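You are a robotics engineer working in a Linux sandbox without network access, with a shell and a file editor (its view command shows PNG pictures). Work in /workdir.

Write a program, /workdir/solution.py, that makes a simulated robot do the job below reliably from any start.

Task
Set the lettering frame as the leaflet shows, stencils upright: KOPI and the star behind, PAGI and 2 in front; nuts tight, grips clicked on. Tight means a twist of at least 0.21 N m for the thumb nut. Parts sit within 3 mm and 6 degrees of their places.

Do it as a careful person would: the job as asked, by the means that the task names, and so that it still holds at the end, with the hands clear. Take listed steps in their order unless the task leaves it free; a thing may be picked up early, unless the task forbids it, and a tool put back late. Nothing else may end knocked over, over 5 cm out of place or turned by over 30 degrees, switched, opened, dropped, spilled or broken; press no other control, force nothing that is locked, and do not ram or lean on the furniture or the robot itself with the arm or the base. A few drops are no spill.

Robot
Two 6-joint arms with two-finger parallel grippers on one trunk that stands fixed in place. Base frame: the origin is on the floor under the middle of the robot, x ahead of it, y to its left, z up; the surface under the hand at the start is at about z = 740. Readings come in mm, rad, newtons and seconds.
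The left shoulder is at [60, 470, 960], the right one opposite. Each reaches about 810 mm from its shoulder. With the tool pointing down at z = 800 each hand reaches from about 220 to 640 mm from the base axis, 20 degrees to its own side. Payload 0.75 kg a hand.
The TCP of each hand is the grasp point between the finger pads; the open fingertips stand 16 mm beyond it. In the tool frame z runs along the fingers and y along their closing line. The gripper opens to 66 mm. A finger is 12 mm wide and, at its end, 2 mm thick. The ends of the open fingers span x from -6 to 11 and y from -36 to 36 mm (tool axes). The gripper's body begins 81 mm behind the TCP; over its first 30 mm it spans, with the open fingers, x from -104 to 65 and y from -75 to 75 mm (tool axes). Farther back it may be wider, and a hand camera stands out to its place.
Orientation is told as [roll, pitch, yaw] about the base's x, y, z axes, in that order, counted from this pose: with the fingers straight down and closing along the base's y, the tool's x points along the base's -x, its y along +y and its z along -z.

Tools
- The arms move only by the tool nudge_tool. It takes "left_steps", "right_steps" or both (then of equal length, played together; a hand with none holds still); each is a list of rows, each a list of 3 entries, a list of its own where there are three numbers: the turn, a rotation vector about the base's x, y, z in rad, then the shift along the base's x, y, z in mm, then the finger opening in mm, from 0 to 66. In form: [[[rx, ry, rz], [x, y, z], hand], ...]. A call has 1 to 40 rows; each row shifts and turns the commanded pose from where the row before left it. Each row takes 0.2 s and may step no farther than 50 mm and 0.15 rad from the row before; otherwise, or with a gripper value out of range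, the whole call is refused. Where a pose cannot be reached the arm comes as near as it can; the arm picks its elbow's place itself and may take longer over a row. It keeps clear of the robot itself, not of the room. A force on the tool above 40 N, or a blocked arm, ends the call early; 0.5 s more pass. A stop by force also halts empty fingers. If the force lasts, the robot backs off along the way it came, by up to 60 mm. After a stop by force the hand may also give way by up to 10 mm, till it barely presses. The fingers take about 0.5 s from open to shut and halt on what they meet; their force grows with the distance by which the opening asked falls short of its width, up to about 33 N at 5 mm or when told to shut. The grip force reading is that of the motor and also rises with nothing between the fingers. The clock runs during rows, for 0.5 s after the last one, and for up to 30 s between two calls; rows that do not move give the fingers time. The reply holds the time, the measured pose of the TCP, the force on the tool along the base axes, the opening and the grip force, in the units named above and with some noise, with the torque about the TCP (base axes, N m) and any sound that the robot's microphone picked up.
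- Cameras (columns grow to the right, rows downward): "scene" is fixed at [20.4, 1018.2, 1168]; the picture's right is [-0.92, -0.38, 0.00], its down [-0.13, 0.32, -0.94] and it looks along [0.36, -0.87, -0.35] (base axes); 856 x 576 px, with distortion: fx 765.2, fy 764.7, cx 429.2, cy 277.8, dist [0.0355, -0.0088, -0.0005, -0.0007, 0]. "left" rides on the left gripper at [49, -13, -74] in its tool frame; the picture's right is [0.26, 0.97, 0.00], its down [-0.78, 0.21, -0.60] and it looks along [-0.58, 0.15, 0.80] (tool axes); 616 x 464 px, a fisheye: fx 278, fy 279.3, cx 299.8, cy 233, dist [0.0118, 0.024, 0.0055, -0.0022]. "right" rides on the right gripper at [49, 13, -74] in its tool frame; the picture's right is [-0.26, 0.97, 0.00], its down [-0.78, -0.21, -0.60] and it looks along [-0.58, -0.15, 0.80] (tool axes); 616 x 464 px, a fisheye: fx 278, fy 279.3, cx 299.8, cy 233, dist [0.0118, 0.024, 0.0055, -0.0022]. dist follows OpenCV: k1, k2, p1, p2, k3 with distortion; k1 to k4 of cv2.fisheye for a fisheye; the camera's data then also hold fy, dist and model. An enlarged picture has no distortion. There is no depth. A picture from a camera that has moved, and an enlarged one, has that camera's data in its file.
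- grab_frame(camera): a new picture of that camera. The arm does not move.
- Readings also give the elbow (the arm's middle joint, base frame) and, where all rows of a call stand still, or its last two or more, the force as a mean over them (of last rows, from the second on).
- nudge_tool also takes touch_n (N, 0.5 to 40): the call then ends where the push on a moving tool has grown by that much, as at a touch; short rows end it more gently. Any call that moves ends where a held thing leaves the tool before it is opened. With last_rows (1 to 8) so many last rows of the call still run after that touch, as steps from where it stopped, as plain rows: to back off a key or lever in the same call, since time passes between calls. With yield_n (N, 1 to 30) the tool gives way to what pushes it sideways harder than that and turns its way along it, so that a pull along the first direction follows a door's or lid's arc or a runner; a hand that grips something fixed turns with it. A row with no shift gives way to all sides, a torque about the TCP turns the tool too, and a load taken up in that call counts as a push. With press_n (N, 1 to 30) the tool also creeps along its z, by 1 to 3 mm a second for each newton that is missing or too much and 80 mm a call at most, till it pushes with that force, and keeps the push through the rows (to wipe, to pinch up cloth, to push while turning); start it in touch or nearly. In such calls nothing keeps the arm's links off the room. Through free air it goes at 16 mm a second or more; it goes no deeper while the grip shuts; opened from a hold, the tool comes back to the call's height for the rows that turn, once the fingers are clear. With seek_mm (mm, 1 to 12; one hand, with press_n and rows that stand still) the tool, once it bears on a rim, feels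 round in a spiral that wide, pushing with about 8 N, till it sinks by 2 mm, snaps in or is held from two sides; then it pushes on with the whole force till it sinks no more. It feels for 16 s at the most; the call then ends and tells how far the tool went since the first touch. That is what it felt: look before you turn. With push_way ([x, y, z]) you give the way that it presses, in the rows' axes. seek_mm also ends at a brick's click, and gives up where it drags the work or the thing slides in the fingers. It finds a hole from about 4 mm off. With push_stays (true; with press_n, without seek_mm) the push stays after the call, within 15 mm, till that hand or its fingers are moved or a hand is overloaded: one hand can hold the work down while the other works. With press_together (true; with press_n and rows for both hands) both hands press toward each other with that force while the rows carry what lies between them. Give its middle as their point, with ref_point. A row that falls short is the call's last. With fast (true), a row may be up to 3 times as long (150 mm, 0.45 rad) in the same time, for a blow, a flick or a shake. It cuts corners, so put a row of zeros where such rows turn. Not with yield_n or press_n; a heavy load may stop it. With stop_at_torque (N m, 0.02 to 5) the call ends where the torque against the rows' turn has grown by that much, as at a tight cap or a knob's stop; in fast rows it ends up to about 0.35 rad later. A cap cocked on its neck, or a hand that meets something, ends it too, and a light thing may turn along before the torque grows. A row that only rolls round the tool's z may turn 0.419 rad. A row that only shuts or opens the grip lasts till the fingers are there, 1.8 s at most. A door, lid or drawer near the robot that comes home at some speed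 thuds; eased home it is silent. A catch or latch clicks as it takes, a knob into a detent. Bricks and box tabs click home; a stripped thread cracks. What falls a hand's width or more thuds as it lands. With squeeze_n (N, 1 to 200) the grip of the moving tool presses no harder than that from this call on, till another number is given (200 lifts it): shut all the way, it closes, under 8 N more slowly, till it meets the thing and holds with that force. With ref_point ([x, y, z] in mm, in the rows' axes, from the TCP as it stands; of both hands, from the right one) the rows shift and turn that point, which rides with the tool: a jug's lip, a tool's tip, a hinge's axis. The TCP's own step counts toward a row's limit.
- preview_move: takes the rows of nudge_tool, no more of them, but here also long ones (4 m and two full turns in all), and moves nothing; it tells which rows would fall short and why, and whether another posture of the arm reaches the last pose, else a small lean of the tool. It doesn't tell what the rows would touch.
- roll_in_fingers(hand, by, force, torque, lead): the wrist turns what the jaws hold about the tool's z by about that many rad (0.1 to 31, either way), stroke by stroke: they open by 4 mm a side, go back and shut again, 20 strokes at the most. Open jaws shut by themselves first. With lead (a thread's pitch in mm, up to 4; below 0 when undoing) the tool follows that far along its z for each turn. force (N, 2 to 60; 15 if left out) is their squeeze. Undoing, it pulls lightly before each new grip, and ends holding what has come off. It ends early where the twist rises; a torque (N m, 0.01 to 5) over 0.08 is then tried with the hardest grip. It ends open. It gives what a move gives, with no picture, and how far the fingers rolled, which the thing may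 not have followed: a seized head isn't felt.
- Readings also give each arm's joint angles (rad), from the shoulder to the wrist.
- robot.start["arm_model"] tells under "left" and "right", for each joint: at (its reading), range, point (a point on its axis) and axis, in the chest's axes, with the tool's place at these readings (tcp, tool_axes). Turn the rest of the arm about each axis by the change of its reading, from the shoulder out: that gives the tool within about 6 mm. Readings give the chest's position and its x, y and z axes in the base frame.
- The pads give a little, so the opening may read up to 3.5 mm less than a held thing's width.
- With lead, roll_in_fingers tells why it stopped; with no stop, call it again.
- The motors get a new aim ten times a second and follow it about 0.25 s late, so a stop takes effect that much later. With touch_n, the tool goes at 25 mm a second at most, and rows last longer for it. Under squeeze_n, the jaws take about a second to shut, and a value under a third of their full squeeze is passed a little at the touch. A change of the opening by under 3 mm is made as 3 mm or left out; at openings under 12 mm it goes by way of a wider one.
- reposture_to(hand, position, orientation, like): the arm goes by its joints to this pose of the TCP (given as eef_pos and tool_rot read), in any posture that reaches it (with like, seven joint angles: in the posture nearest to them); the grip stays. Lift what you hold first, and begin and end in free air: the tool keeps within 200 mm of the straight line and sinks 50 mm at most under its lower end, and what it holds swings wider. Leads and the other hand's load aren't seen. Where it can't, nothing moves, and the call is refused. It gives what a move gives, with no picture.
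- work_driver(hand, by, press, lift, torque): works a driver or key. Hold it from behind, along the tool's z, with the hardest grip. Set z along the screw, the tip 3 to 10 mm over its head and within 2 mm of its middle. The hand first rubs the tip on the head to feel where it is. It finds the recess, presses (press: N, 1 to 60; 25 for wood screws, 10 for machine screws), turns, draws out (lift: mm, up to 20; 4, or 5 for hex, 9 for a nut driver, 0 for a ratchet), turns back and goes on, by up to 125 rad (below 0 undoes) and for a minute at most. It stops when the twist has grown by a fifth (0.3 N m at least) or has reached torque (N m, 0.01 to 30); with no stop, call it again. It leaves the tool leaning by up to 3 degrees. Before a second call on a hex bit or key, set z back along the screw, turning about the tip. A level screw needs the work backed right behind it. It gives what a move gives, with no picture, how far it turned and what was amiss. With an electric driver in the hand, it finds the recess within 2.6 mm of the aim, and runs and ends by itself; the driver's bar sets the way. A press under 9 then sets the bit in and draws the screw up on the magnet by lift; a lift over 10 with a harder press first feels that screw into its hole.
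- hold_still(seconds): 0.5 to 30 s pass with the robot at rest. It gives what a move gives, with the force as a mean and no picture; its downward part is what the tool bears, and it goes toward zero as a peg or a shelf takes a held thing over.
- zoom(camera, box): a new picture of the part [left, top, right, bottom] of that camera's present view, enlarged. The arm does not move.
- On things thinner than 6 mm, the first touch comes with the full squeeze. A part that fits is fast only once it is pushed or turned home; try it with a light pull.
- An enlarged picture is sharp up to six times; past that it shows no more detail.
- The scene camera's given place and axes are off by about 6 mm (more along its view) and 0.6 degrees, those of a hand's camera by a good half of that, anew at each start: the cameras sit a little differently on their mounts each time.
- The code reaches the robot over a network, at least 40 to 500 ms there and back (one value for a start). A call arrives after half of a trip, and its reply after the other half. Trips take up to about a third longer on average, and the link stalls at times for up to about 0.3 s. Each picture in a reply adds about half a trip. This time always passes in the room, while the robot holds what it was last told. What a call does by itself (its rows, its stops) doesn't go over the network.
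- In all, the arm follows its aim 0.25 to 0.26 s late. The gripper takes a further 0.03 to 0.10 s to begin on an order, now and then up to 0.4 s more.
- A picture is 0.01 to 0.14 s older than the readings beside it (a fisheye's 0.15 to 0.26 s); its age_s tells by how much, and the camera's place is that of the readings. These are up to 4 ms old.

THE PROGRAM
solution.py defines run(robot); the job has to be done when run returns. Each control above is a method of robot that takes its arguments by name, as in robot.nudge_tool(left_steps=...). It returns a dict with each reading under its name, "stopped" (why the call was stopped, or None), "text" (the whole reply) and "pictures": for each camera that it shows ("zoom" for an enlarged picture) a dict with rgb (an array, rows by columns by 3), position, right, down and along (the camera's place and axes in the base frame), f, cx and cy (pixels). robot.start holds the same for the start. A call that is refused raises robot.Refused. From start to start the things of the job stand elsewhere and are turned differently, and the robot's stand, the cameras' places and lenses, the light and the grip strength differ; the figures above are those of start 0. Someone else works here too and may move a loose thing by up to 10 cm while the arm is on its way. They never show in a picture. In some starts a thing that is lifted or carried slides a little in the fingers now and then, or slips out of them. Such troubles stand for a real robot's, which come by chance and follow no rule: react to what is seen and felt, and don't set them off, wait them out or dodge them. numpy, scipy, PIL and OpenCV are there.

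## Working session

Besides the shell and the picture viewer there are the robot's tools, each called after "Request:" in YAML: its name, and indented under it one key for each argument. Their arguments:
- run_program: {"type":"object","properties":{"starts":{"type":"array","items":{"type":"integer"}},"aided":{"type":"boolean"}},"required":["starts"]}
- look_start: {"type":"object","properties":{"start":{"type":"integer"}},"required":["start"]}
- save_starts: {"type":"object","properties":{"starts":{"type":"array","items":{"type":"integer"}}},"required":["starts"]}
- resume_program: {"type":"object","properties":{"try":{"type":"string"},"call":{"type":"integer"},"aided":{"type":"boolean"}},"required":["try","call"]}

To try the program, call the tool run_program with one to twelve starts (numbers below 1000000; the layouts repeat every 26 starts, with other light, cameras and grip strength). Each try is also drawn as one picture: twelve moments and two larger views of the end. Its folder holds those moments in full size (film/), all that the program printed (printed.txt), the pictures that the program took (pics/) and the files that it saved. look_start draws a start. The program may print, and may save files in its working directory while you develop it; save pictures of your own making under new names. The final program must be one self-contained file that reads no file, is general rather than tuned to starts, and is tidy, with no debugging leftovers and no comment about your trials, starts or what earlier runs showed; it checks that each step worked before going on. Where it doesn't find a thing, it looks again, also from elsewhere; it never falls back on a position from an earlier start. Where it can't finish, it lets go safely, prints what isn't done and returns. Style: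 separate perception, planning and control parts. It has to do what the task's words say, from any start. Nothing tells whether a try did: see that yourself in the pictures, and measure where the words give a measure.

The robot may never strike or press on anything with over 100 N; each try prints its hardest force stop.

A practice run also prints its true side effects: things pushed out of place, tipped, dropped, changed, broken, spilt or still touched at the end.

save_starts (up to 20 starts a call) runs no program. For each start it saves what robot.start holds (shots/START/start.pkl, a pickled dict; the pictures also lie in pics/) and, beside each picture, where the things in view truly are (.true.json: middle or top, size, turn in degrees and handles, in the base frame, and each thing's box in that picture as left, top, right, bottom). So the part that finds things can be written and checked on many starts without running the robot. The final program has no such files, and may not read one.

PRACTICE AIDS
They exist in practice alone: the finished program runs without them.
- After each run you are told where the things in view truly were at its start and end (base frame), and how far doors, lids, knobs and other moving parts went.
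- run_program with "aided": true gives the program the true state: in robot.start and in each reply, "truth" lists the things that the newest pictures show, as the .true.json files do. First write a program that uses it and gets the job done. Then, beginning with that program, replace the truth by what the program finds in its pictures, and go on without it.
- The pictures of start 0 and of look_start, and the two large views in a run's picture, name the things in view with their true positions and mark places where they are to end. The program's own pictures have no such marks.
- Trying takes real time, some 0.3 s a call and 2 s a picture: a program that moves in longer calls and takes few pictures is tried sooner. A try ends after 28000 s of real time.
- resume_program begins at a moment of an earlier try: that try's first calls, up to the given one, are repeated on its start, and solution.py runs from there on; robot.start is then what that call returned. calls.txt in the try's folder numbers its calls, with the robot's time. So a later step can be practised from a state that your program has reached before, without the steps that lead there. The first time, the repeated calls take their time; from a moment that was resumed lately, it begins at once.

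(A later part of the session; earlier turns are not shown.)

```bash
cd /workdir && cat src/e_kinematics.py src/f_room.py src/g_plan.py | grep -v '^$'
```

```text
# =====================================================================================
# Planning: kinematics
# =====================================================================================
TOOL_DOWN = np.diag([-1.0, 1.0, -1.0])
def tool_axes(yaw, tilt=0.0, lean=0.0):
    """Fingers down and closing along heading(yaw + 90 deg), then tilted about the closing line.
    A positive tilt swings the fingertips toward heading(yaw) and lowers the camera's side;
    lean then swings them sideways, toward heading(yaw + 90 deg).
    """
    return turn(Z * yaw) @ turn(X * lean) @ turn(-Y * tilt) @ TOOL_DOWN
def tool_angles(T):
    """Yaw, tilt and lean of a tool's pose."""
    yaw, lean, tilt = Rotation.from_matrix(T[:3, :3] @ TOOL_DOWN).as_euler("ZXY")
    return np.array([yaw, -tilt, lean])
class Kinematics:
    """One arm's chain: waist, shoulder, elbow and a roll-pitch-roll wrist."""
    def __init__(self, model, chest):
        used = [i for i, (low, high) in enumerate(model["range"]) if high > low]
        self.used = used
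        self.rest = np.array(model["at"])[used]
        self.limits = np.array(model["range"])[used]
        self.points = np.array(model["point"])[used] + chest
        self.axes = unit(np.array(model["axis"])[used])
        u, _, v = np.linalg.svd(np.array(model["tool_axes"]).T)
        self.rest_tool = pose(np.array(model["tcp"]) + chest, u @ v)
        self.shoulder, elbow, wrist = self.points[1], self.points[2], self.points[4]
        self.upper, self.fore = norm(elbow - self.shoulder), norm(wrist - elbow)
        self.wrist_in_tool = apply(inverse(self.rest_tool), wrist)
        rise = np.arccos((elbow - self.shoulder)[2] / self.upper)
        self.shoulder_zero = rise - self.rest[1]
        self.elbow_zero = np.arccos((wrist - elbow)[2] / self.fore) - rise - self.rest[2]
        self.waist_zero = np.arctan2(*(wrist - self.shoulder)[1::-1]) - self.axes[0, 2] * self.rest[0]
    def forward(self, q):
        """The tool's pose, and the Jacobian of its shift and turn."""
        T, axes, points = np.eye(4), [], []
        for axis, point, angle in zip(self.axes, self.points, np.asarray(q) - self.rest):
            axes.append(T[:3, :3] @ axis)
            points.append(apply(T, point))
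            T = T @ swung(np.eye(4), point, axis * angle)
        T = T @ self.rest_tool
        return T, np.c_[np.cross(axes, T[:3, 3] - np.array(points)), axes].T
    def wrist(self, T):
        """From the shoulder to the wrist, for one tool pose or an array of them."""
        return T[..., :3, :3] @ self.wrist_in_tool + T[..., :3, 3] - self.shoulder
    def azimuth(self, T):
        offset = self.wrist(T)
        return np.arctan2(offset[..., 1], offset[..., 0])
    def spare_reach(self, T, errors):
        """How much farther out, level, the wrist could go from this pose, given the joints' errors."""
        x, y, z = np.moveaxis(self.wrist(T), -1, 0)
        lowest = self.limits[1, 1] + errors[1] + self.shoulder_zero
        bend = self.limits[2, 0] + errors[2] + self.elbow_zero
        longest = norm((self.upper + self.fore * np.cos(bend), self.fore * np.sin(bend)))
        drop = self.upper * np.cos(lowest) - z
        farthest = np.where(drop > -self.fore * np.cos(lowest + bend),
                            self.upper * np.sin(lowest) + np.sqrt(np.maximum(self.fore ** 2 - drop ** 2, 0)),
                            np.sqrt(np.maximum(longest ** 2 - z ** 2, 0)))
        return farthest - np.hypot(x, y)
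    def solve(self, T):
        """Joint angles, elbow up and wrist bent down, for a pose within reach (or an array of poses)."""
        offset, azimuth = self.wrist(T), self.azimuth(T)
        span = np.linalg.norm(offset, axis=-1)
        bend = np.arccos(np.clip((span ** 2 - self.upper ** 2 - self.fore ** 2) / (2 * self.upper * self.fore), -1, 1))
        rise = (np.arccos(offset[..., 2] / span)
                - np.arctan2(self.fore * np.sin(bend), self.upper + self.fore * np.cos(bend)))
        cos, sin, slope = np.cos(azimuth)[..., None], np.sin(azimuth)[..., None], (rise + bend)[..., None]
        # The tool's axes, as seen from the forearm.
        outward, across = cos * T[..., 0, :3] + sin * T[..., 1, :3], cos * T[..., 1, :3] - sin * T[..., 0, :3]
        along = np.sin(slope) * outward + np.cos(slope) * T[..., 2, :3]
        under = np.cos(slope) * outward - np.sin(slope) * T[..., 2, :3]
        hand = np.sign(self.axes[0, 2])
        return np.stack([hand * wrap(azimuth - self.waist_zero), rise - self.shoulder_zero, bend - self.elbow_zero,
                         hand * np.arctan2(across[..., 2], under[..., 2]), np.arccos(np.clip(along[..., 2], -1, 1)),
                         hand * np.arctan2(along[..., 1], -along[..., 0])], -1)
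    def spare_turn(self, T):
        """The least room that the wrist's joints have left, its stretched pose counting as a limit."""
        twist, pitch, roll = np.moveaxis(self.solve(T)[..., 3:], -1, 0)
        return np.minimum.reduce([1.75 - np.abs(twist), self.limits[4, 1] - pitch, pitch - 0.2,
                                  self.limits[5, 1] - np.abs(roll)])
# =====================================================================================
# Planning: free room and routes
# =====================================================================================
MARGINS = (1, 2, 4, 6, 9, 12)
MAP_CORNER, MAP_SIZE = np.array([100.0, -700.0]), (850, 1500)
def skin(solids, spacing):
    """Points strewn over the faces of solids."""
    points = []
    for solid in solids:
        for a, b, c in solid.corners[ConvexHull(solid.corners).simplices]:
            count = int(max(norm(a - b), norm(b - c), norm(c - a)) / spacing) + 1
            points += [(a * i + b * j + c * (count - i - j)) / count
                       for i in range(count + 1) for j in range(count + 1 - i)]
    points = np.array(points)
    return points[np.unique(np.round(points / (0.7 * spacing)), axis=0, return_index=True)[1]]
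TIP_SKIN = np.r_[skin(FINGERTIPS[1].solids, 4), FINGERTIPS[1].corners]
ROOT_SKIN = np.r_[skin(FINGER_ROOTS[1].solids, 12), FINGER_ROOTS[1].corners]
BLOCK_SKIN = np.vstack([skin(HAND_BLOCKS, 14)] + [block.corners for block in HAND_BLOCKS])
PART_SKINS = {shape: np.r_[skin(shape.solids, 6), shape.corners] for shape in (STENCIL, PLATE, NUT, KNOB)}
def hand_skin(opening):
    """Points on the fingertips, and on the rest of the hand."""
    tips, roots = (np.vstack([(points + Y * opening / 2) * (1, s, 1) for s in (1, -1)])
                   for points in (TIP_SKIN, ROOT_SKIN))
    return tips, np.r_[roots, BLOCK_SKIN]
def map_cells(points):
    cells = (points[..., :2] - MAP_CORNER + 0.5).astype(np.int32)
    return np.clip(cells[..., 0], 0, MAP_SIZE[0] - 1), np.clip(cells[..., 1], 0, MAP_SIZE[1] - 1)
def raise_map(heights, body):
    """Enters a body's upper surface in a height map of 1 mm cells."""
    for solid in body.shape.solids:
        rows, columns = map_cells(apply(body.T, solid.corners))
        x, y = np.ogrid[rows.min():rows.max() + 1, columns.min():columns.max() + 1]
        top, bottom = np.full((x.size, y.size), np.inf, np.float32), np.float32(-np.inf)
        for a, b, c, d in (solid.planes @ inverse(body.T)):
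            level = -(a * (x + MAP_CORNER[0]) + b * (y + MAP_CORNER[1]) + d).astype(np.float32)
            if c > -1e-4:
                top = np.minimum(top, level / np.float32(max(c, 1e-4)))
            else:
                bottom = np.maximum(bottom, level / np.float32(c))
        heights[x, y] = np.maximum(heights[x, y], np.where(top > np.maximum(bottom, 600), top, 0))
def height_map(bodies):
    heights = np.full(MAP_SIZE, TABLE_Z, np.float32)
    for body in bodies:
        raise_map(heights, body)
    return heights
class Room:
    """Height maps of the scene, widened by each of the margins."""
    def __init__(self, scene, *more):
        self.heights = height_map(scene.bodies + scene.kept_free + list(more))
        self.widened = [cv2.dilate(self.heights, cv2.getStructuringElement(cv2.MORPH_ELLIPSE, (2 * m + 1,) * 2))
                        for m in MARGINS]
    def depth(self, points, level):
        """How far the points (or each set of them) reach under the map of this level of margin."""
        return (self.widened[level][map_cells(points)] - points[..., 2]).max(-1)
    def margins(self, tools, opening):
        """For each tool: its fingertips' side room (0 if none; the hand needs more), and the room under them."""
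        tips, rest = (np.float32(points) @ np.float32(tools[:, :3, :3]).swapaxes(1, 2) + np.float32(tools[:, None, :3, 3])
                      for points in hand_skin(opening))
        side, free = np.zeros(len(tools)), np.arange(len(tools))
        for level in range(len(MARGINS) - 2):
            free = free[self.depth(tips[free], level) < 0.5]
            free = free[self.depth(rest[free], level + 2) < -MARGINS[level + 1]]
            side[free] = MARGINS[level]
        return side, -self.depth(tips, 0)
    def rise(self, tool, points, headroom):
        """How far a tool has to go up to give its points this headroom and the widest margin."""
        return max(self.depth(apply(tool, points), -1) + headroom, 0)
    def free_spots(self, radius, count):
        """So many spots on the board, spread out, that have this much room around them; each with its spare room."""
        clear, inside = (cv2.distanceTransform(free.astype(np.uint8), cv2.DIST_L2, 5)
                         for free in (~ndimage.binary_fill_holes(self.heights > BOARD_Z + 1), self.heights > BOARD_Z - 1))
        room = np.minimum(clear, inside) * (inside > 24)
        spots = []
        while len(spots) < count and room.max() > radius:
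            row, column = np.unravel_index(np.minimum(room, radius + 25).argmax(), room.shape)
            spots.append(np.r_[MAP_CORNER + (row, column), BOARD_Z, room[row, column] - radius])
            cv2.circle(room, (int(column), int(row)), 32, 0, -1)
        return np.array(spots).reshape(-1, 4)
class Reach:
    """What one arm can reach, by its calibration."""
    def __init__(self, calibration, side):
        self.side, self.chain = side, calibration.chains[side]
        self.to_arm = inverse(calibration.foot(side))
        stretched = self.chain.forward(np.array([0.6, 1.0, 0.7, 0, 1, 0]))[1]
        self.errors = calibration.joint_errors(side, stretched)
    def spare(self, tool):
        return self.chain.spare_reach(self.to_arm @ tool, self.errors)
    def strain(self, tool, least=4.0):
        """0 for an easy pose, more toward the arm's limits, infinite beyond them; also for arrays of poses."""
        spare, wrist = self.spare(tool), self.chain.spare_turn(self.to_arm @ tool)
        return np.where((spare < least) | (spare > 380) | (wrist < 0.08), np.inf,
                        np.maximum(1 - spare / 45, 0) + np.maximum(1 - wrist / 0.4, 0))
def route(chain, room, start, end, points, headroom=14):
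    """Poses from start to end that keep the tool's points over everything on the way."""
    first, last = tool_angles(start), tool_angles(end)
    for angles, T in ((first, start), (last, end)):
        angles[0] = chain.azimuth(T) + wrap(angles[0] - chain.azimuth(T))
    wrists = [apply(T, chain.wrist_in_tool) for T in (start, end)]
    poses = []
    for share in np.linspace(0, 1, int(max(norm(wrists[1] - wrists[0]) / 15, norm(last - first) / 0.08)) + 2):
        axes = tool_axes(*(first + share * (last - first)))
        position = wrists[0] + share * (wrists[1] - wrists[0]) - axes @ chain.wrist_in_tool
        poses.append(pose((*position[:2], start[2, 3] + share * (end[2, 3] - start[2, 3])), axes))
    heights = np.array([T[2, 3] + room.rise(T, points, headroom) for T in poses])
    steps = np.abs(np.subtract.outer(*[np.arange(len(poses))] * 2))
    for T, height in zip(poses, (heights - 10 * np.maximum(steps - 1, 0)).max(1)):
        T[2, 3] = height
    return poses + [end]
def lookout(reach, room, mount, point, distance, direction, yaw=None):
    """A pose from which the hand's camera sees the point beside the fingers, looking about this way."""
    ray = unit(mount[:3, :3] @ (0, -0.4, 1))
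    azimuth = np.arctan2(*(point - reach.chain.shoulder)[1::-1])
    points = np.vstack(hand_skin(66))
    best, least = None, np.inf
    for heading_angle, tilt in itertools.product(azimuth + np.arange(-90, 91, 15) * DEG, np.arange(-30, 46, 7.5) * DEG):
        axes = tool_axes(heading_angle, tilt)
        tool = pose(point - axes @ (mount[:3, 3] + ray * distance), axes)
        cost = 3 * norm(axes @ ray - unit(direction)) + 0.3 * abs(wrap(heading_angle - (azimuth if yaw is None else yaw)))
        if cost < least:
            cost += reach.strain(tool, 15)
        if cost < least and not room.rise(tool, points, 15):
            best, least = tool, cost
    return best
# =====================================================================================
# Planning: grips and transfers
# =====================================================================================
PAD = np.array([3.4, 0, 11.0])       # the point of the pads that a grip is centred on
PAD_CELLS = np.array([(x, 0, z) for x in np.arange(-0.6, 8, 2) for z in np.arange(1, 16, 2)])
FINGER_ROOM = 8.0                    # the opening beyond a part's width that a plan makes sure of
HOP_COST = 3.0
SKEWS = np.array([12, -12, 24, -24]) * DEG       # how far off square the fingers may come down on a stencil
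SKEW_ROOM = 20.0                     # how much wider that makes it, for each rad
SHORTFALL = 62.0                     # how far beyond an upright hand's reach a tilted one still sets a stencil well
NUT_HOLD, NUT_OPENING = 2.7, 39.0    # where over its middle a nut is held, and the opening between two strokes
class Handling:
    """The ways to hold one kind of part, and the ways to put it down for a new grip."""
    def __init__(self, faces, spins, rests, widest_tilt=180, lever_cost=0.01, care=1):
        """Each face: the tool's yaw, the width, the face's half length and span of z, and where to hold it.
        Care tells how much more an upright tool counts where the part is fitted.
        """
        rows, self.care = [], care
        for yaw, width, half, (low, high), alongs, heights in faces:
            for tilt, along, z in itertools.product(np.arange(-widest_tilt, widest_tilt, 7.5) * DEG, alongs, heights):
                axes, direction = tool_axes(yaw * DEG, tilt), heading(yaw * DEG)
                grip = pose(direction * along + Z * z - axes @ PAD, axes)
                pad = apply(grip, PAD_CELLS)
                area = 4 * np.sum((np.abs(pad @ direction) < half) & (pad[:, 2] > low) & (pad[:, 2] < high))
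                if area > 35:
                    rows.append((grip, width, max(90 - area, 0) / 40 + lever_cost * abs(along), along == 0))
        self.grips, self.widths, self.costs, self.central = (np.array(column) for column in zip(*rows))
        self.spins = np.array([flat_pose(0, 0, 0, 2 * np.pi * k / spins) for k in range(spins)])
        self.rests = [(turn(Z * 2 * np.pi * k / count) @ rotation, cost)
                      for rotation, count, cost in rests for k in range(count)]
HANDLING = {
    STENCIL: Handling([(yaw, 40, 26, (-6, 8), (0, 10, -10, 19, -19), (-4.5, 0, 3.5, 6)) for yaw in (0, 180)]
                      + [(yaw, 52, 20, (-6, 8), (0, 12, -12), (-4.5, 0, 3.5, 6)) for yaw in (90, 270)], 1,
                      [(np.eye(3), 16, 0), (turn(X * 90 * DEG), 8, 1), (turn(X * -90 * DEG), 8, 1)]),
    PLATE: Handling([(yaw, 33, 100, (-5, 5), (0, 20, -20, 40, -40), (1.5,)) for yaw in (90, 270)], 2, [], 53, 0.03),
    NUT: Handling([(0, 27.5, 5.7, (-2.6, 8), (0,), (NUT_HOLD,))], 8,
                  [(np.eye(3), 3, 0), (turn(Y * 90 * DEG), 12, 1)]
                  + [(turn(Y * tip * DEG), 12, tip / 40) for tip in (10, 20)]),
    KNOB: Handling([(0, 27.5, 6, (3, 16), (0,), (9,))], 24,
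                   [(np.eye(3), 1, 0), (turn(Y * 83 * DEG), 12, 1), (turn(Y * np.pi), 1, 1)], care=6)}
def centred(grip, planned):
    """The grip once the closing fingers have centred the part and squared it to the pads, as in the plan."""
    pad = apply(grip, PAD)
    grip = swung(grip, pad, np.cross(grip[:3, 1], planned[:3, 1]))
    return moved(grip, planned[:3, 1] * ((planned[:3, 3] - pad) @ planned[:3, 1]))
class Hop:
    """One pick and place: the arm, the grip and the tool's two poses; last if it ends at the goal.
    The closing fingers turn the part by the skew.
    """
    def __init__(self, part, side, grip, width, pick, skew, place, last, cost):
        self.part, self.side, self.grip, self.width = part, side, grip, width
        self.pick, self.skew, self.place, self.last, self.cost = pick, skew, place, last, cost
    @property
    def rest(self):
        """The part's pose at the end."""
        return self.place @ inverse(self.grip)
class Planner:
    """Finds how a part gets to a goal: in one grip, or by way of the board with a new grip or the other arm."""
    def __init__(self, part, room, reaches):
        self.part, self.room, self.reaches, self.handling = part, room, reaches, HANDLING[part.shape]
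    def tools(self, T):
        """The tool's poses, by spin and grip, on a part at this pose."""
        if self.part.shape is KNOB and abs(T[2, 2]) < 0.95:
            T = T @ flat_pose(0, 0, 0, np.arctan2(T[2, 1], T[2, 0]))
        return (T @ self.handling.spins)[:, None] @ self.handling.grips
    @staticmethod
    def posture_costs(tools):
        """Upright tools are best; a camera that is tipped down sees less."""
        tilt, lean = np.arccos(np.clip(-tools[..., 2, 2], -1, 1)), np.arcsin(np.minimum(np.abs(tools[..., 2, 1]), 1))
        cost = (0.9 + 0.4 * (tools[..., 2, 0] < 0)) * (tilt / (45 * DEG)) ** 2 + 1.5 * (lean / (20 * DEG)) ** 2
        return np.where((tilt > 56 * DEG) | (lean > 24 * DEG), np.inf, cost)
    def room_costs(self, tools, widths):
        costs = np.zeros(len(tools))
        for width in np.unique(widths):
            side, under = self.room.margins(tools[widths == width], width + FINGER_ROOM)
            costs[widths == width] = (np.where(side > 0, np.interp(side, (1, 2, 4, 6), (1.5, 0.8, 0.25, 0)), np.inf)
                                      + 0.1 * np.maximum(4 - under, 0))
        return costs
    def costs(self, T, turns=(0,), rough=False, care=1, wider=0.0):
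        """What each tool on a part at this pose costs, by arm, spin and grip.
        The hand must also be able to turn the part about the vertical by each of the turns.
        A rough cost takes no account of what stands nearby.
        """
        tools = self.tools(T)
        posture = self.posture_costs(tools)
        spin, grip = np.nonzero(np.isfinite(posture))
        worst = np.zeros((len(self.reaches), len(grip)))
        for angle in turns:
            turned = swung(np.eye(4), T[:3, 3], Z * angle) @ tools[spin, grip]
            cost = np.array([reach.strain(turned) for reach in self.reaches])
            if not rough:
                open_to = np.isfinite(cost + worst).any(0)
                cost[:, open_to] += self.room_costs(turned[open_to], self.handling.widths[grip[open_to]] + wider)
            worst = np.maximum(worst, cost)
        costs = np.full((len(self.reaches),) + posture.shape, np.inf)
        costs[:, spin, grip] = worst + care * posture[spin, grip]
        return costs
    def stops(self, goal, count):
        """Poses on the board, at so many spots toward a goal, at which the part may be put down; with their costs."""
        shape, spots = self.part.shape, []
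        for x, y, z, spare in self.room.free_spots(0.6 * shape.radius + 8, 90):
            way = norm((x, y) - self.part.at[:2]) + norm((x, y) - goal[:2])
            spots.append((way / 700 + max(25 - spare, 0) / 40, x, y, z))
        stays_upright = shape is STENCIL and self.part.T[2, 2] > 0.5
        stops = [(pose((x, y, z - (shape.corners @ R[2]).min()), R), cost + extra)
                 for cost, x, y, z in sorted(spots)[:count] for R, extra in self.handling.rests
                 if not (stays_upright and extra)]
        return [(T, cost) for T, cost in stops if self.fits(T, 2)]
    def fits(self, T, level):
        """Whether the part has this level of margin around it at a pose."""
        return self.room.depth(apply(T, PART_SKINS[self.part.shape]), level) < 0.5
    def stores(self, bench):
        """Poses at which the part may stand till it is needed: on the board to the left, or else on the table before it."""
        on_board = [(T, cost) for T, cost in self.stops(apply(bench, (-170, 200, 0)), 8) if T[2, 2] > 0.999]
        height = TABLE_Z - BOARD_Z - self.part.shape.corners[:, 2].min()
        on_table = [bench @ pose((BOARD_X[0] - 20, y, height)) for y in range(-120, 241, 60)]
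        return on_board + [(T, 1.5) for T in on_table if self.fits(T, 1)]
    def picks(self, shun):
        """The tools that may pick the part up, their costs by arm, and each spin's skew.
        Grips like those of the hops to shun cost more.
        """
        T = self.part.T
        tools, costs = self.tools(T), self.costs(T)
        skews = np.zeros(len(tools))
        if self.part.shape is STENCIL and T[2, 2] > 0.98 and (costs + self.handling.costs).min() > 2:
            for skew in SKEWS:
                turned = T @ flat_pose(0, 0, 0, skew)
                cost = self.costs(turned, wider=SKEW_ROOM * abs(skew)) + np.where(self.handling.central, 4 * abs(skew), np.inf)
                tools, costs, skews = np.r_[tools, self.tools(turned)], np.hstack([costs, cost]), np.r_[skews, skew]
        for hop in shun:
            if norm(hop.pick[:3, 3] - self.part.at) < 60:
                costs[HANDS.index(hop.side)] += 1.5 * (np.abs(tools[..., :3, :3] - hop.pick[:3, :3]).max((-1, -2)) < 0.25)
        return tools, costs, skews
    def plan(self, goals, turns, shun, spots):
        """The first hop toward the cheapest of the goals, which are pairs of pose and cost; None if there is none.
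        So many spots are considered for putting the part down on the way.
        """
        handling = self.handling
        tools, picks, skews = self.picks(shun)
        start = picks.min(1) + handling.costs + HOP_COST
        if not goals or not np.isfinite(start.min()):
            return None
        places = [T for T, _ in goals]
        tables = [self.costs(T, turns, care=handling.care) + cost for T, cost in goals]
        ends = np.array([table.min(1) for table in tables])
        checked = set(range(len(goals)))
        if (start + ends).min() > HOP_COST + 2.5:
            stops = self.stops(goals[0][0][:3, 3], spots)
            places += [T for T, _ in stops]
            ends = np.concatenate([ends] + [self.costs(T, rough=True).min(1)[None] + cost / 2 for T, cost in stops])
        while True:
            # What is left to pay once the part lies at each place; nothing at a goal.
            left = np.where(np.arange(len(places)) < len(goals), 0, np.inf)
            for _ in range(3):
                onward = (ends + left[:, None, None]).min(0) + handling.costs + HOP_COST
                left[len(goals):] = (ends[len(goals):] + onward).min((1, 2), initial=np.inf)
            path, held = [], start
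            while not path or path[-1][0] >= len(goals):
                total = held + ends + left[:, None, None]
                if not np.isfinite(total.min()) or len(path) > 4:
                    return None
                path.append((*np.unravel_index(total.argmin(), total.shape), total.min()))
                held = ends[path[-1][0]] + handling.costs + HOP_COST
            unchecked = {step[0] for step in path} - checked
            if not unchecked:
                break
            for index in unchecked:
                ends[index] = self.costs(places[index]).min(1) + stops[index - len(goals)][1] / 2
            checked |= unchecked
        index, arm, grip, cost = path[0]
        table = tables[index] if index < len(goals) else self.costs(places[index])
        spin = picks[arm, :, grip].argmin()
        return Hop(self.part, HANDS[arm], handling.grips[grip], handling.widths[grip], tools[spin, grip], skews[spin],
                   self.tools(places[index])[table[arm, :, grip].argmin(), grip], index < len(goals), cost)
def easiest(reaches, room, tools, opening, onward=np.eye(4)):
    """The side and the best of these tool poses; None if none is free and within reach, also when moved onward."""
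    costs = np.array([reach.strain(tools) + reach.strain(onward @ tools) for reach in reaches]) + Planner.posture_costs(tools)
    open_to = np.flatnonzero(np.isfinite(costs).any(0))
    if len(open_to):
        costs[:, open_to[room.margins(tools[open_to], opening)[0] < 1]] = np.inf
    arm, index = np.unravel_index(costs.argmin(), costs.shape)
    return (reaches[arm].side, tools[index]) if np.isfinite(costs.min()) else None
def poking_tools(point):
    """Poses of the shut hand in which its lowest fingertip is at this point."""
    tips, tools = hand_skin(0)[0], []
    for yaw, tilt in itertools.product(np.arange(0, 360, 15) * DEG, np.arange(-45, 46, 7.5) * DEG):
        turned = tips @ tool_axes(yaw, tilt).T
        lowest = turned[turned[:, 2] < turned[:, 2].min() + 0.3]
        tools.append(pose(point - (lowest.min(0) + lowest.max(0)) / 2, tool_axes(yaw, tilt)))
    return np.array(tools)
def rail_tools(frame, height):
    """Poses of a hand that holds the middle of the frame's front rail, or of the plate's, at this height."""
    axes = [tool_axes(yaw * DEG, tilt * DEG) for yaw in (90, 270) for tilt in range(-40, 41, 5)]
    return frame @ np.array([pose(np.array([-75.5, 0, height]) - R @ PAD, R) for R in axes])
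def needed_pull(frame, reaches):
    """How far the frame has to come toward the robot for its back row to be within easy reach."""
    pockets = [frame @ pose((ROW_X, k * PITCH, FRAME_TOP), TOOL_DOWN) for k in range(-2, 3)]
    def shortfall(pull):
        return max(min(-reach.spare(moved(pocket, -pull * frame[:3, 0])) for reach in reaches) for pocket in pockets)
    say('shortfall',shortfall(0)) #DEV
    return next((pull for pull in range(0, 95, 5) if shortfall(pull) < (SHORTFALL if pull else SHORTFALL + 12)), 95)
def swept_zone(frame, pull):
    """What has to be free to pull the frame so far: its way, the finger's, and a corner for handing stencils over."""
    spans = [((-97 - pull, 100), (-160, 160)), ((-30 - pull, 30), (-200, 200)),
             ((-120 - pull, 0), (-25, 25)), ((BOARD_X[0], 0), (-220, 0))]
    return Body(Shape([box(xs, ys, (0, 30), UNKNOWN) for xs, ys in spans], 200), frame)
def sighting_pose(reach, over, mount, load, grip, tip):
    """The pose nearest to the one over a post from which the hand's camera sees its tip past the load."""
    ring = tip + np.array([6.5 * heading(k * FLAT) - Z * depth for k in range(8) for depth in (0, 5)])
    choices = []
    for shift in range(0, 51, 5):
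        tool = moved(over, -shift * unit(over[:3, 0] * (1, 1, 0)))
        eye = (tool @ mount)[:3, 3]
        depth = cast(hand_bodies(tool, 27) + [Body(load, tool @ inverse(grip))], eye, unit(ring - eye))[0]
        if not shift or np.isfinite(reach.strain(tool)):
            choices.append((np.isfinite(depth).sum(), shift, tool))
    return min(choices, key=lambda choice: choice[:2])[2]
class Swing:
    """How a hand turns a nut on its stud: with this tilt, from the first yaw clockwise through the span."""
    def __init__(self, side, tilt, first, span, cost):
        self.side, self.tilt, self.first, self.span, self.cost = side, tilt, first, span, cost
    def tool(self, middle, angle):
        """The tool on a nut with this middle, so far into the stroke."""
        axes = tool_axes(self.first - angle, self.tilt)
        return pose(middle + Z * NUT_HOLD - axes @ PAD, axes)
def plan_swing(middle, reaches, room=None):
    """The best swing for a nut with this middle; None if no hand can turn it by one flat."""
    best, step = None, FLAT / 6
    for reach, tilt in itertools.product(reaches, np.arange(-40, 56, 5) * DEG):
        swing = Swing(reach.side, tilt, 0, 0, 0)
        tools = np.array([swing.tool(middle, k * step) for k in range(48)])
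        costs = reach.strain(tools, 6) + Planner.posture_costs(tools)
        if room and np.isfinite(costs).any():
            costs[room.margins(tools, NUT_OPENING)[0] < 2] = np.inf
        for flats in (1, 2, 3, 4):
            windows = np.array([np.roll(costs, -k) for k in range(6 * flats + 1)])
            total = windows.max(0) + 0.1 * windows.mean(0) + 2 / flats
            if total.min() < (best.cost if best else np.inf):
                best = Swing(reach.side, tilt, -total.argmin() * step, flats * FLAT, total.min())
    return best
def axis_shift(before, after, centre):
    """How far a nut's axis lies from this centre, by the tool's poses before and after a stroke.
    The axis is the one point that the stroke has left in its place; it also lies midway between the pads.
    """
    step, across = after @ inverse(before), before[:2, 1]
    slopes = np.r_[(np.eye(3) - step[:3, :3])[:2, :2], [across], 1.2 * np.eye(2)]
    misses = np.r_[(apply(step, centre) - centre)[:2], across @ (before[:3, 3] - centre)[:2], 0, 0]
    return np.linalg.lstsq(slopes, misses, rcond=None)[0]
```

```bash
cd /workdir && cat dev/tail.py dev/mk.sh src/z_dev.py; grep -v '^  \[' runs/030_start31/said.txt | head -70 | cut -c1-220
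```

```text
import pickle,traceback,sys,io,os
def _named():
    G=globals();D={k:v for k,v in G.items() if isinstance(v,Shape) or isinstance(v,type) and v.__module__==Job.__module__}
    return D
def checkpoint(j,name):
    D={id(v):k for k,v in _named().items()}
    j.calibration.loosen_frame(1e-3,1e-5)
    for b in j.scene.bodies+[a.load for a in j.arms.values() if a.load]: b.__dict__.pop('outlines',None)
    class P(pickle.Pickler):
        def persistent_id(s,o):
            if o is j.link: return 'link'
            return D.get(id(o))
    P(open(name+'.ckpt','wb')).dump(j);say('CHECKPOINT',name,'t',j.link.readings['time'])
def restore(robot,path):
    D=_named();D['link']=Link(robot)
    class U(pickle.Unpickler):
        def persistent_load(s,k): return D[k]
    return U(open(path,'rb')).load()
def dump():
    pickle.dump(dict(A=ALOG,V=VLOG),open('log.pkl','wb'));open('said.txt','w').write('\n'.join(SAID)+'\n')
RESUME=None;FROM=0;UNTIL=9
def main(j):
    for k,(name,step) in list(enumerate(j.steps()))[FROM:UNTIL]:
        step();say('DONE',name);checkpoint(j,'s%d'%(k+1));dump()
def run(robot):
    j=restore(robot,RESUME) if RESUME else Job(robot)
    try: main(j);print('OK',end=' ')
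    except Exception as e:
        say(traceback.format_exc()[-1500:]);print('FAILED',repr(e)[:150],[s[5:] for s in SAID if s.startswith('DONE')][-1:])
    try: j.leave()
    except Exception as e: say(traceback.format_exc()[-1500:]);print('LEAVE FAILED')
    print('troubles',sum(s.startswith('TROUBLE') for s in SAID));dump()
def st(j,arm,tag,ref):
    g=gap(arm.tool@inverse(arm.grip),ref);say(tag,g[:3],(g[3:]/DEG).round(),'lag',gap(arm.aim,arm.reading)[:3],'F',arm.force,'M',arm.moment.round(2)*100,arm.opening)
def zoomat(j,arm,p,r,name):
    v=j.picture(arm);c=v.project(p);b=[int(c[0]-r),int(c[1]-r),int(c[0]+r),int(c[1]+r)]
    z=j.link.robot.zoom(camera=arm.side,box=b)['pictures']['zoom'];pickle.dump((z,v.T,v.told,j.scene.frame.T),open(name+'.pkl','wb'))
def brief(r): return [l for l in r['text'].split('\n') if not l.startswith(('left_','right_','chest'))]
cd /workdir; cat src/*.py dev/tail.py $1 > solution.py; python3 -c "exec(open(\"solution.py\").read())"
def say(*a): #DEV
    with np.printoptions(precision=1,suppress=True,linewidth=200): SAID.append(' '.join(str(x) for x in a)) #DEV
def angs(T): return (tool_angles(T)/DEG).round().astype(int) #DEV
SAID=[];VLOG=[] #DEV
def logview(j,v): #DEV
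    d={k:getattr(v,k,None) for k in ('T','told','side','opening','grip','placed','share','count','step','reading','chi')};d.update(load=v.load and v.load.name,frame=j.scene.frame.T.copy(),bench=j.scene.bench.T.copy(),carried=[b.T for b in v.carried],t=j.link.readings['time'],parts=[(b.name,b.T.copy()) for b in j.scene.parts],clamped=j.scene.frame.shape is not FRAME);VLOG.append(d) #DEV
    if not v.placed and v.count>25 or v.chi>25: say('  [%d]'%(len(VLOG)-1),v.side,'ok' if v.placed else 'NOT PLACED',round(v.share,2),v.count,round(v.chi),v.step[:3],v.step[3:6]/DEG) #DEV
  found [('I', [539, -201, 759], 0), ('I', [623, -128, 759], 0), ('7', [623, -273, 759], 1), ('A', [539, -274, 759], 1), ('K', [623, -200, 759], 1)] of ['K', 'O', 'P', 'I', '*', 'P', 'A', 'G', 'I', '2', 'R', '7']
  found [] of ['plate']
  found [('grip', [433, -36, 766], 80), ('grip', [443, 277, 765], 85)] of ['grip', 'grip']
  found [('nut', [461, 223, 759], 3), ('nut', [477, 139, 760], 2), ('nut', [449, 26, 760], 10)] of ['nut', 'nut', 'nut', 'nut']
  found [('P', [456, -128, 760], 0), ('2', [454, -202, 757], 0), ('R', [540, -129, 760], 1), ('O', [460, -289, 759], 1)] of ['O', 'P', '*', 'P', 'G', '2', 'R']
  found [('plate', [578, 450, 764], 0)] of ['plate']
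  found [('nut', [415, 156, 761], 2)] of ['nut']
  gone I [ 623.1 -128.1  758.6] 0.48
  gone K [ 622.5 -200.6  759.7] 0.38
  found [] of ['K', '*', 'P', 'G', 'I']
DONE finding the frame and the parts
CHECKPOINT s1 t 173.1
shortfall 136.48125402704477
pick grip [442.9 278.2 763.5] left 27.5 [-63  32   0] skew 0 cost 8.8 last False t 173.1
  seen 0.12 [0. 0. 0.] view 42
TROUBLE clear_away the part is not where it was t 199.5
  found [] of ['K', '*', 'P', 'G', 'I']
  found [('grip', [443, 275, 764], 79)] of ['grip']
pick grip [442.8 275.  764. ] left 27.5 [120 -35   0] skew 0 cost 8.8 last False t 207.2
  seen 0.11 [0. 0. 0.] view 46
TROUBLE clear_away the part is not where it was t 213.8
  found [] of ['K', '*', 'P', 'G', 'I']
  found [('grip', [443, 275, 764], 82)] of ['grip']
pick grip [443.4 274.8 764. ] left 27.5 [-59  30 -15] skew 0 cost 9.5 last False t 224.6
  seen 0.1 [0. 0. 0.] view 50
TROUBLE clear_away the part is not where it was t 228.4
  gone nut [448.6  25.2 760.7] 0.33
  found [('I', [624, -128, 758], 0), ('*', [704, -272, 761], 0), ('K', [622, -201, 761], 1), ('G', [703, -200, 762], 0)] of ['K', '*', 'P', 'G', 'I']
  found [('grip', [445, 279, 768], 70)] of ['grip']
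  found [] of ['nut']
  found [] of ['P']
  found [('nut', [448, 26, 762], 2)] of ['nut']
pick grip [445.2 279.  768.1] left 27.5 [113 -18   0] skew 0 cost 8.6 last False t 303.1
  seen 0.31 [0. 0. 0.] view 68
TROUBLE clear_away the part is not where it was t 312.2
  found [] of ['P']
  found [('grip', [444, 275, 765], 83)] of ['grip']
pick grip [443.6 274.8 765.4] left 27.5 [121 -31  15] skew 0 cost 10.0 last False t 323.0
  seen 0.77 [ 3.3  0.7 -0.1] view 72
  miss [-0.   1.4 -0. ] opening 26.5 grip force 28.8
  grip 0.54 [0.6 0.1 0.8] [ 0.7 -0.3 -0.7] view 73 False 0.42 11 [-0.5  0.2 -0.3]
  place [462. 282. 772.] [30 52  1] hover miss [ 0.  -0.8  0.3] end miss [ 1.  -2.5 -1. ] [-1.5  1.   2.3]
  lies 0.6 [ 1.  -3.1  0.6]
pick grip [463.  278.9 772.6] left 27.5 [46 -1  0] skew 0 cost 3.4 last True t 346.0
  seen 0.68 [-1.2 -2.5  0.2] view 75
  miss [-0.7  0.9 -0.1] opening 26.5 grip force 29.1
  grip 0.76 [-1.5  0.1 -2. ] [ 0.3 -0.9  0.1] view 76 False 0.69 27 [-0.1 -0.1 -0.2]
  place [451. 324. 772.] [ 0 -1  0] hover miss [-0.9 -0.1 -1.1] end miss [-0.6 -0.6  2.7] [-4.2  1.7 15. ]
  lies 0.65 [ 0.9 -0.1  2.5]
pick nut [463.  220.4 758.2] left 27.5 [-23   3   0] skew 0 cost 3.9 last True t 362.8
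  seen 0.79 [ 0.8 -0.3  0.6] view 78
  miss [ 1.4 -0.5  0.6] opening 26.7 grip force 29.2
  grip 0.82 [ 0.9 -0.1 -1.7] [-0.1 -0.5 -0. ] view 79 False 0.6 9 [-0.  -0.3 -0. ]
  place [515.  341.  760.1] [90  0  0] hover miss [ 0.3 -0.2 -0.2] end miss [-0.6  0.4  1.2] [-3.4  0.9 10.3]
  lies 0.71 [-0.9 -0.9  4.1]
pick nut [416.3 155.6 761.7] left 27.5 [-105   -2    0] skew 0 cost 4.2 last True t 379.5
  seen 0.78 [-0.4 -0.5 -0.2] view 81
  miss [-0.1  1.2 -1.4] opening 26.7 grip force 28.8
  grip 0.8 [ 0.1 -0.   0.5] [-0.  -1.8 -0.2] view 82 False 0.59 17 [-0.4  0.1 -0. ]
  place [603.  341.  760.1] [90 -2  0] hover miss [-0.1  1.2 -1.2] end miss [0.7 0.6 3.1] [-0.9  0.1  6.8]
  lies 0.73 [-1.3  0.6  4.7]
pick nut [477.3 142.4 760.1] left 27.5 [-119  -21    2] skew 0 cost 4.4 last True t 404.5
  seen 0.79 [-0.2 -3.8 -0. ] view 84
  miss [-0.3  0.6  0.7] opening 26.9 grip force 28.9
  grip 0.65 [-0.6  0.1  0.3] [ 0.2 -0.   0.1] view 85 True 0.85 75 [-1.2  0.3 -2. ]
  place [679.  321.  760.1] [-165  -23    0] hover miss [ 0.4  0.2 -0.1] end miss [-0.1 -0.1  1.3] [ 2.  -0.7  3.7]
  lies 0.83 [0.4 1.2 3.6]
pick nut [448.5  26.3 761.6] left 27.5 [ 92 -17   1] skew 0 cost 4.7 last True t 424.3
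  seen 0.8 [ 0.9 -1.4 -0.1] view 87
  miss [ 0.1 -0.7  0.8] opening 26.7 grip force 29.4
```

View /workdir/runs/030_start31/film.png

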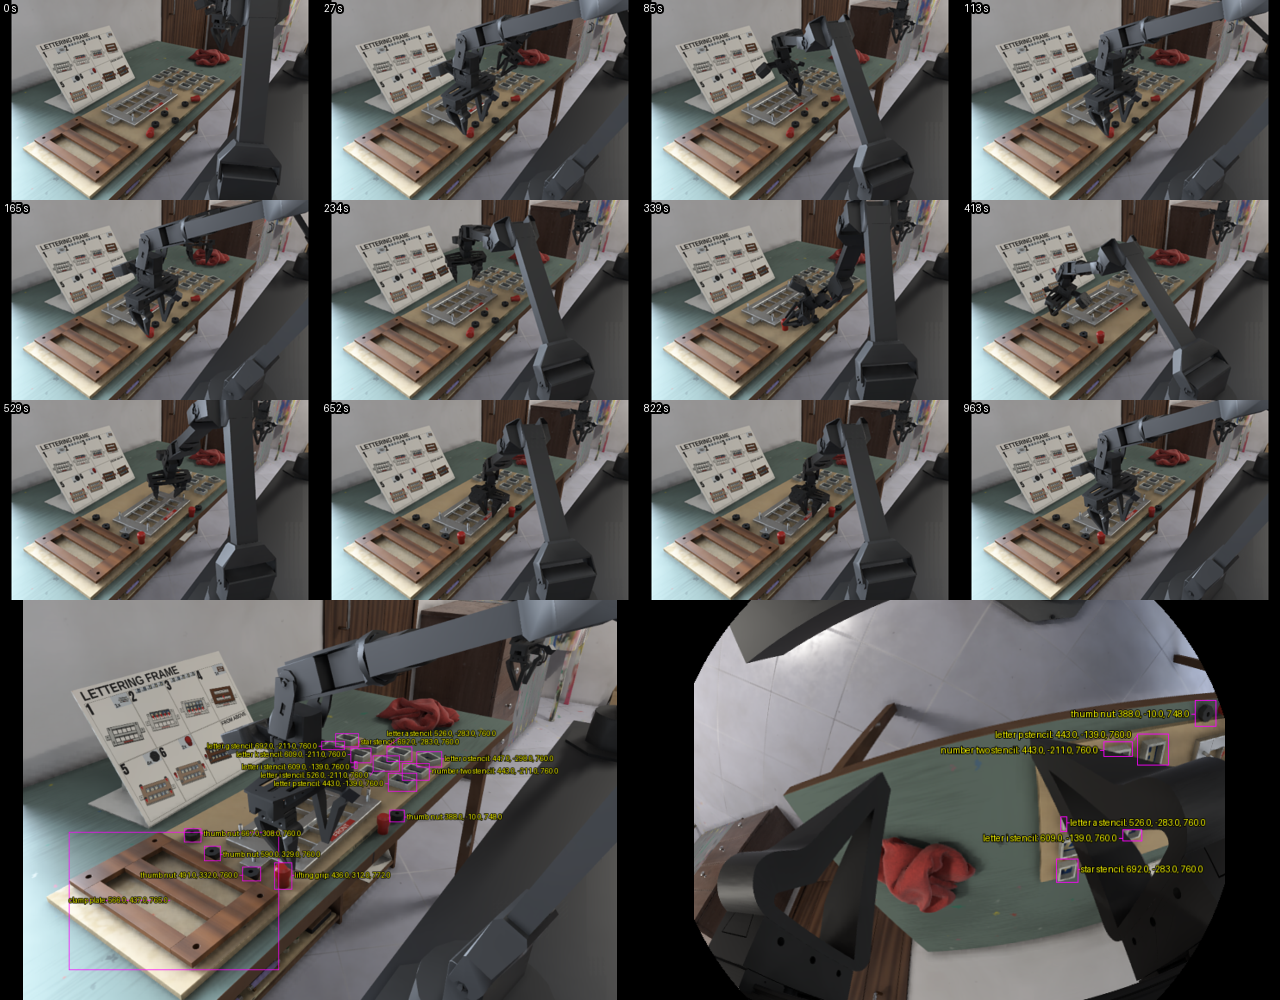

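```bash
cd /workdir && grep -v '^  \[' runs/030_start31/said.txt | sed -n 71,112p | cut -c1-200; echo; grep -n 'slid\|  frame\|shortfall\|TROUBLE\|FELL\|SURPR' runs/030_start33/said.txt | head -30 | cut -c1-200; cat runs/030_start31/printed.txt | tail -5; cat runs/030_start31/calls.txt | tail -5
```

```text
  grip 0.64 [-0.7 -0.2 -0.5] [-0.2 -0.7  0. ] view 88 False 0.0 0 [0. 0. 0.]
  place [395.    2.  748.1] [180 -16   0] hover miss [-0.6  0.3 -1.2] end miss [ 0.2 -0.7  1. ] [-0.5 -0.1  4.4]
  lies 0.72 [-0.2 -0.8  4.3]
pick grip [433.  -36.  766.6] right 27.5 [42 30  0] skew 0 cost 10.7 last False t 452.1
  seen 0.51 [-2.3  2.4 -0.1] view 90
  miss [-0.8 -1.2 -1.4] opening 26.5 grip force 29.3
  grip 0.49 [-0.8  0.2  1.3] [0.2 0.6 0.4] view 91 True 0.99 224 [ 0.1 -2.6 -3.9]
  place [462.  69. 772.] [-165  -53    1] hover miss [1.  0.1 0.8] end miss [ 1.  -0.1  4.6] [-4.7 -7.8  8.8]
  lies 0.75 [ 0.6 -0.2  3. ]
pick grip [462.6  68.8 775. ] left 27.5 [-180   -5    0] skew 0 cost 4.7 last True t 481.0
  seen 0.71 [ 0.9  0.5 -0.2] view 93
  miss [-0.8 -0.   1.3] opening 26.5 grip force 28.2
  grip 0.75 [-0.8 -0.2 -0.3] [ 0.2  1.4 -0. ] view 94 True 0.83 59 [ 0.4 -0.2  0.6]
  place [395.  62. 760.] [ 0 -6  0] hover miss [ 0.5 -0.1  0.2] end miss [ 0.7 -0.1  3. ] [ 0.9 -0.6 11.4]
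  lies 0.69 [ 0.2 -0.2  4. ]
slid [15.9 14.3  0.2  0.3 -0.9  2.3] [11.5 -2.4  1.2] 30.0
  frame [13.9 15.5  0.   0.   0.   1.5]
slid [15.4 13.5  0.1  0.2 -0.6  2.2] [10.6 -3.  -2.1] 30.0
  frame [14.9 17.6  0.   0.   0.   1.9]
slid [15.2 14.4  0.   0.2 -0.4  2.4] [10.4 -3.1 -0.1] 30.0
  frame [14.5 16.9  0.   0.   0.   1.6]
TROUBLE slide_frame the frame does not follow the hand t 563.8
slid [14.1 14.8  0.1 -0.  -0.   2.4] [2.5 3.6 5.7] 30.0
  frame [14.7 17.3  0.   0.   0.   2.2]
slid [14.7 14.3  0.1 -0.1 -0.2  2.2] [10.7 -3.  -0.9] 30.0
  frame [14.8 16.7  0.   0.   0.   2. ]
slid [15.  13.7  0.1  0.2 -0.5  2.2] [ 8.8 -1.2 -1. ] 30.0
  frame [15.2 17.5  0.   0.   0.   2. ]
TROUBLE slide_frame the frame does not follow the hand t 618.9
slid [14.5 15.1  0.1  0.2 -0.3  2.4] [0.9 6.8 0.5] 30.0
  frame [14.8 17.1  0.   0.   0.   2.1]
slid [15.2 13.9  0.1  0.1 -0.3  2.4] [11.1 -4.  -1.9] 30.0
  frame [15.7 18.2  0.   0.   0.   2.4]
slid [15.3 14.   0.1  0.1 -0.5  2.4] [12.5 -5.2 -1.7] 30.0
  frame [15.7 17.8  0.   0.   0.   2.2]
TROUBLE slide_frame the frame does not follow the hand t 675.7
  gone I [ 539.8 -200.5  760.1] 0.43
  gone R [ 539.9 -128.3  760. ] 0.46
  gone O [ 460.3 -291.3  758.1] 0.34
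  gone * [ 704.  -272.4  760.9] 0.49
  gone K [ 621.8 -200.5  760.6] 0.32
  gone G [ 703.4 -200.2  761.6] 0.4

7:shortfall 97.21937280361169
29:TROUBLE clear_away the part is not where it was t 120.2
43:  SURPRISE [-2.1  0.5 -2.3  0.4  0.5 -0.4]
53:TROUBLE clear_away the part did not stay where it was put t 277.6
56:slid [14.4 12.9  0.6 -0.2 -1.   0.7] [13.3 -4.8 -4.7] 30.0
57:  frame [19.  12.4  0.   0.   0.  -0.1]
58:slid [14.9 12.7  0.5 -0.1 -0.6  0.9] [13.7 -6.9 -5. ] 30.0
59:  frame [19.1 12.4  0.   0.   0.   0.2]
60:slid [17.  12.2  0.3 -0.5 -0.8  0.8] [11.9 -3.4 -3.4] 30.0
61:  frame [21.3 12.1  0.   0.   0.   0.2]
62:TROUBLE slide_frame the frame does not follow the hand t 360.6
63:slid [14.8 12.3  0.4 -0.2 -0.9  1.4] [14.  -5.3 -5.4] 30.0
64:  frame [18.4 13.   0.   0.   0.   0.6]
65:slid [15.7 12.3  0.5 -0.2 -0.9  1.3] [12.1 -4.5 -3.1] 29.7
66:  frame [19.1 12.8  0.   0.   0.   0.5]
67:slid [16.3 12.4  0.6 -0.2 -0.8  1.2] [15.1 -6.9 -3.4] 30.0
68:  frame [20.1 12.7  0.   0.   0.   0.6]
69:TROUBLE slide_frame the frame does not follow the hand t 436.2
70:slid [13.1 11.8  0.7 -0.3 -0.9  1.7] [13.  -5.5 -4.7] 30.0
71:  frame [17.8 12.4  0.   0.   0.   1.2]
72:slid [14.6 11.6  0.6 -0.3 -1.1  1.6] [13.6 -5.6 -4. ] 29.7
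73:  frame [18.4 12.9  0.   0.   0.   0.8]
74:slid [14.2 12.3  0.4 -0.4 -1.   1.6] [15.2 -6.1 -4.7] 30.0
75:  frame [17.5 12.9  0.   0.   0.   0.8]
76:TROUBLE slide_frame the frame does not follow the hand t 515.3
78:slid [15.7 12.   0.3 -0.3 -0.8  1.6] [14.2 -6.1 -4.1] 30.0
79:  frame [17.9 12.8  0.   0.   0.   0.7]
80:slid [14.6 12.7  0.3 -0.1 -0.8  1.4] [13.5 -6.1 -5.3] 30.0
81:  frame [18.6 13.5  0.   0.   0.   0.6]
82:slid [14.9 13.3  0.3 -0.2 -0.7  1.6] [14.4 -6.3 -5. ] 30.0
FAILED Trouble('the frame does not follow the hand') ['finding the frame and the parts']
troubles 11
585 954.2 s nudge_tool
586 955.2 s nudge_tool
587 959.6 s nudge_tool
588 959.7 s grab_frame
589 962.5 s nudge_tool
```

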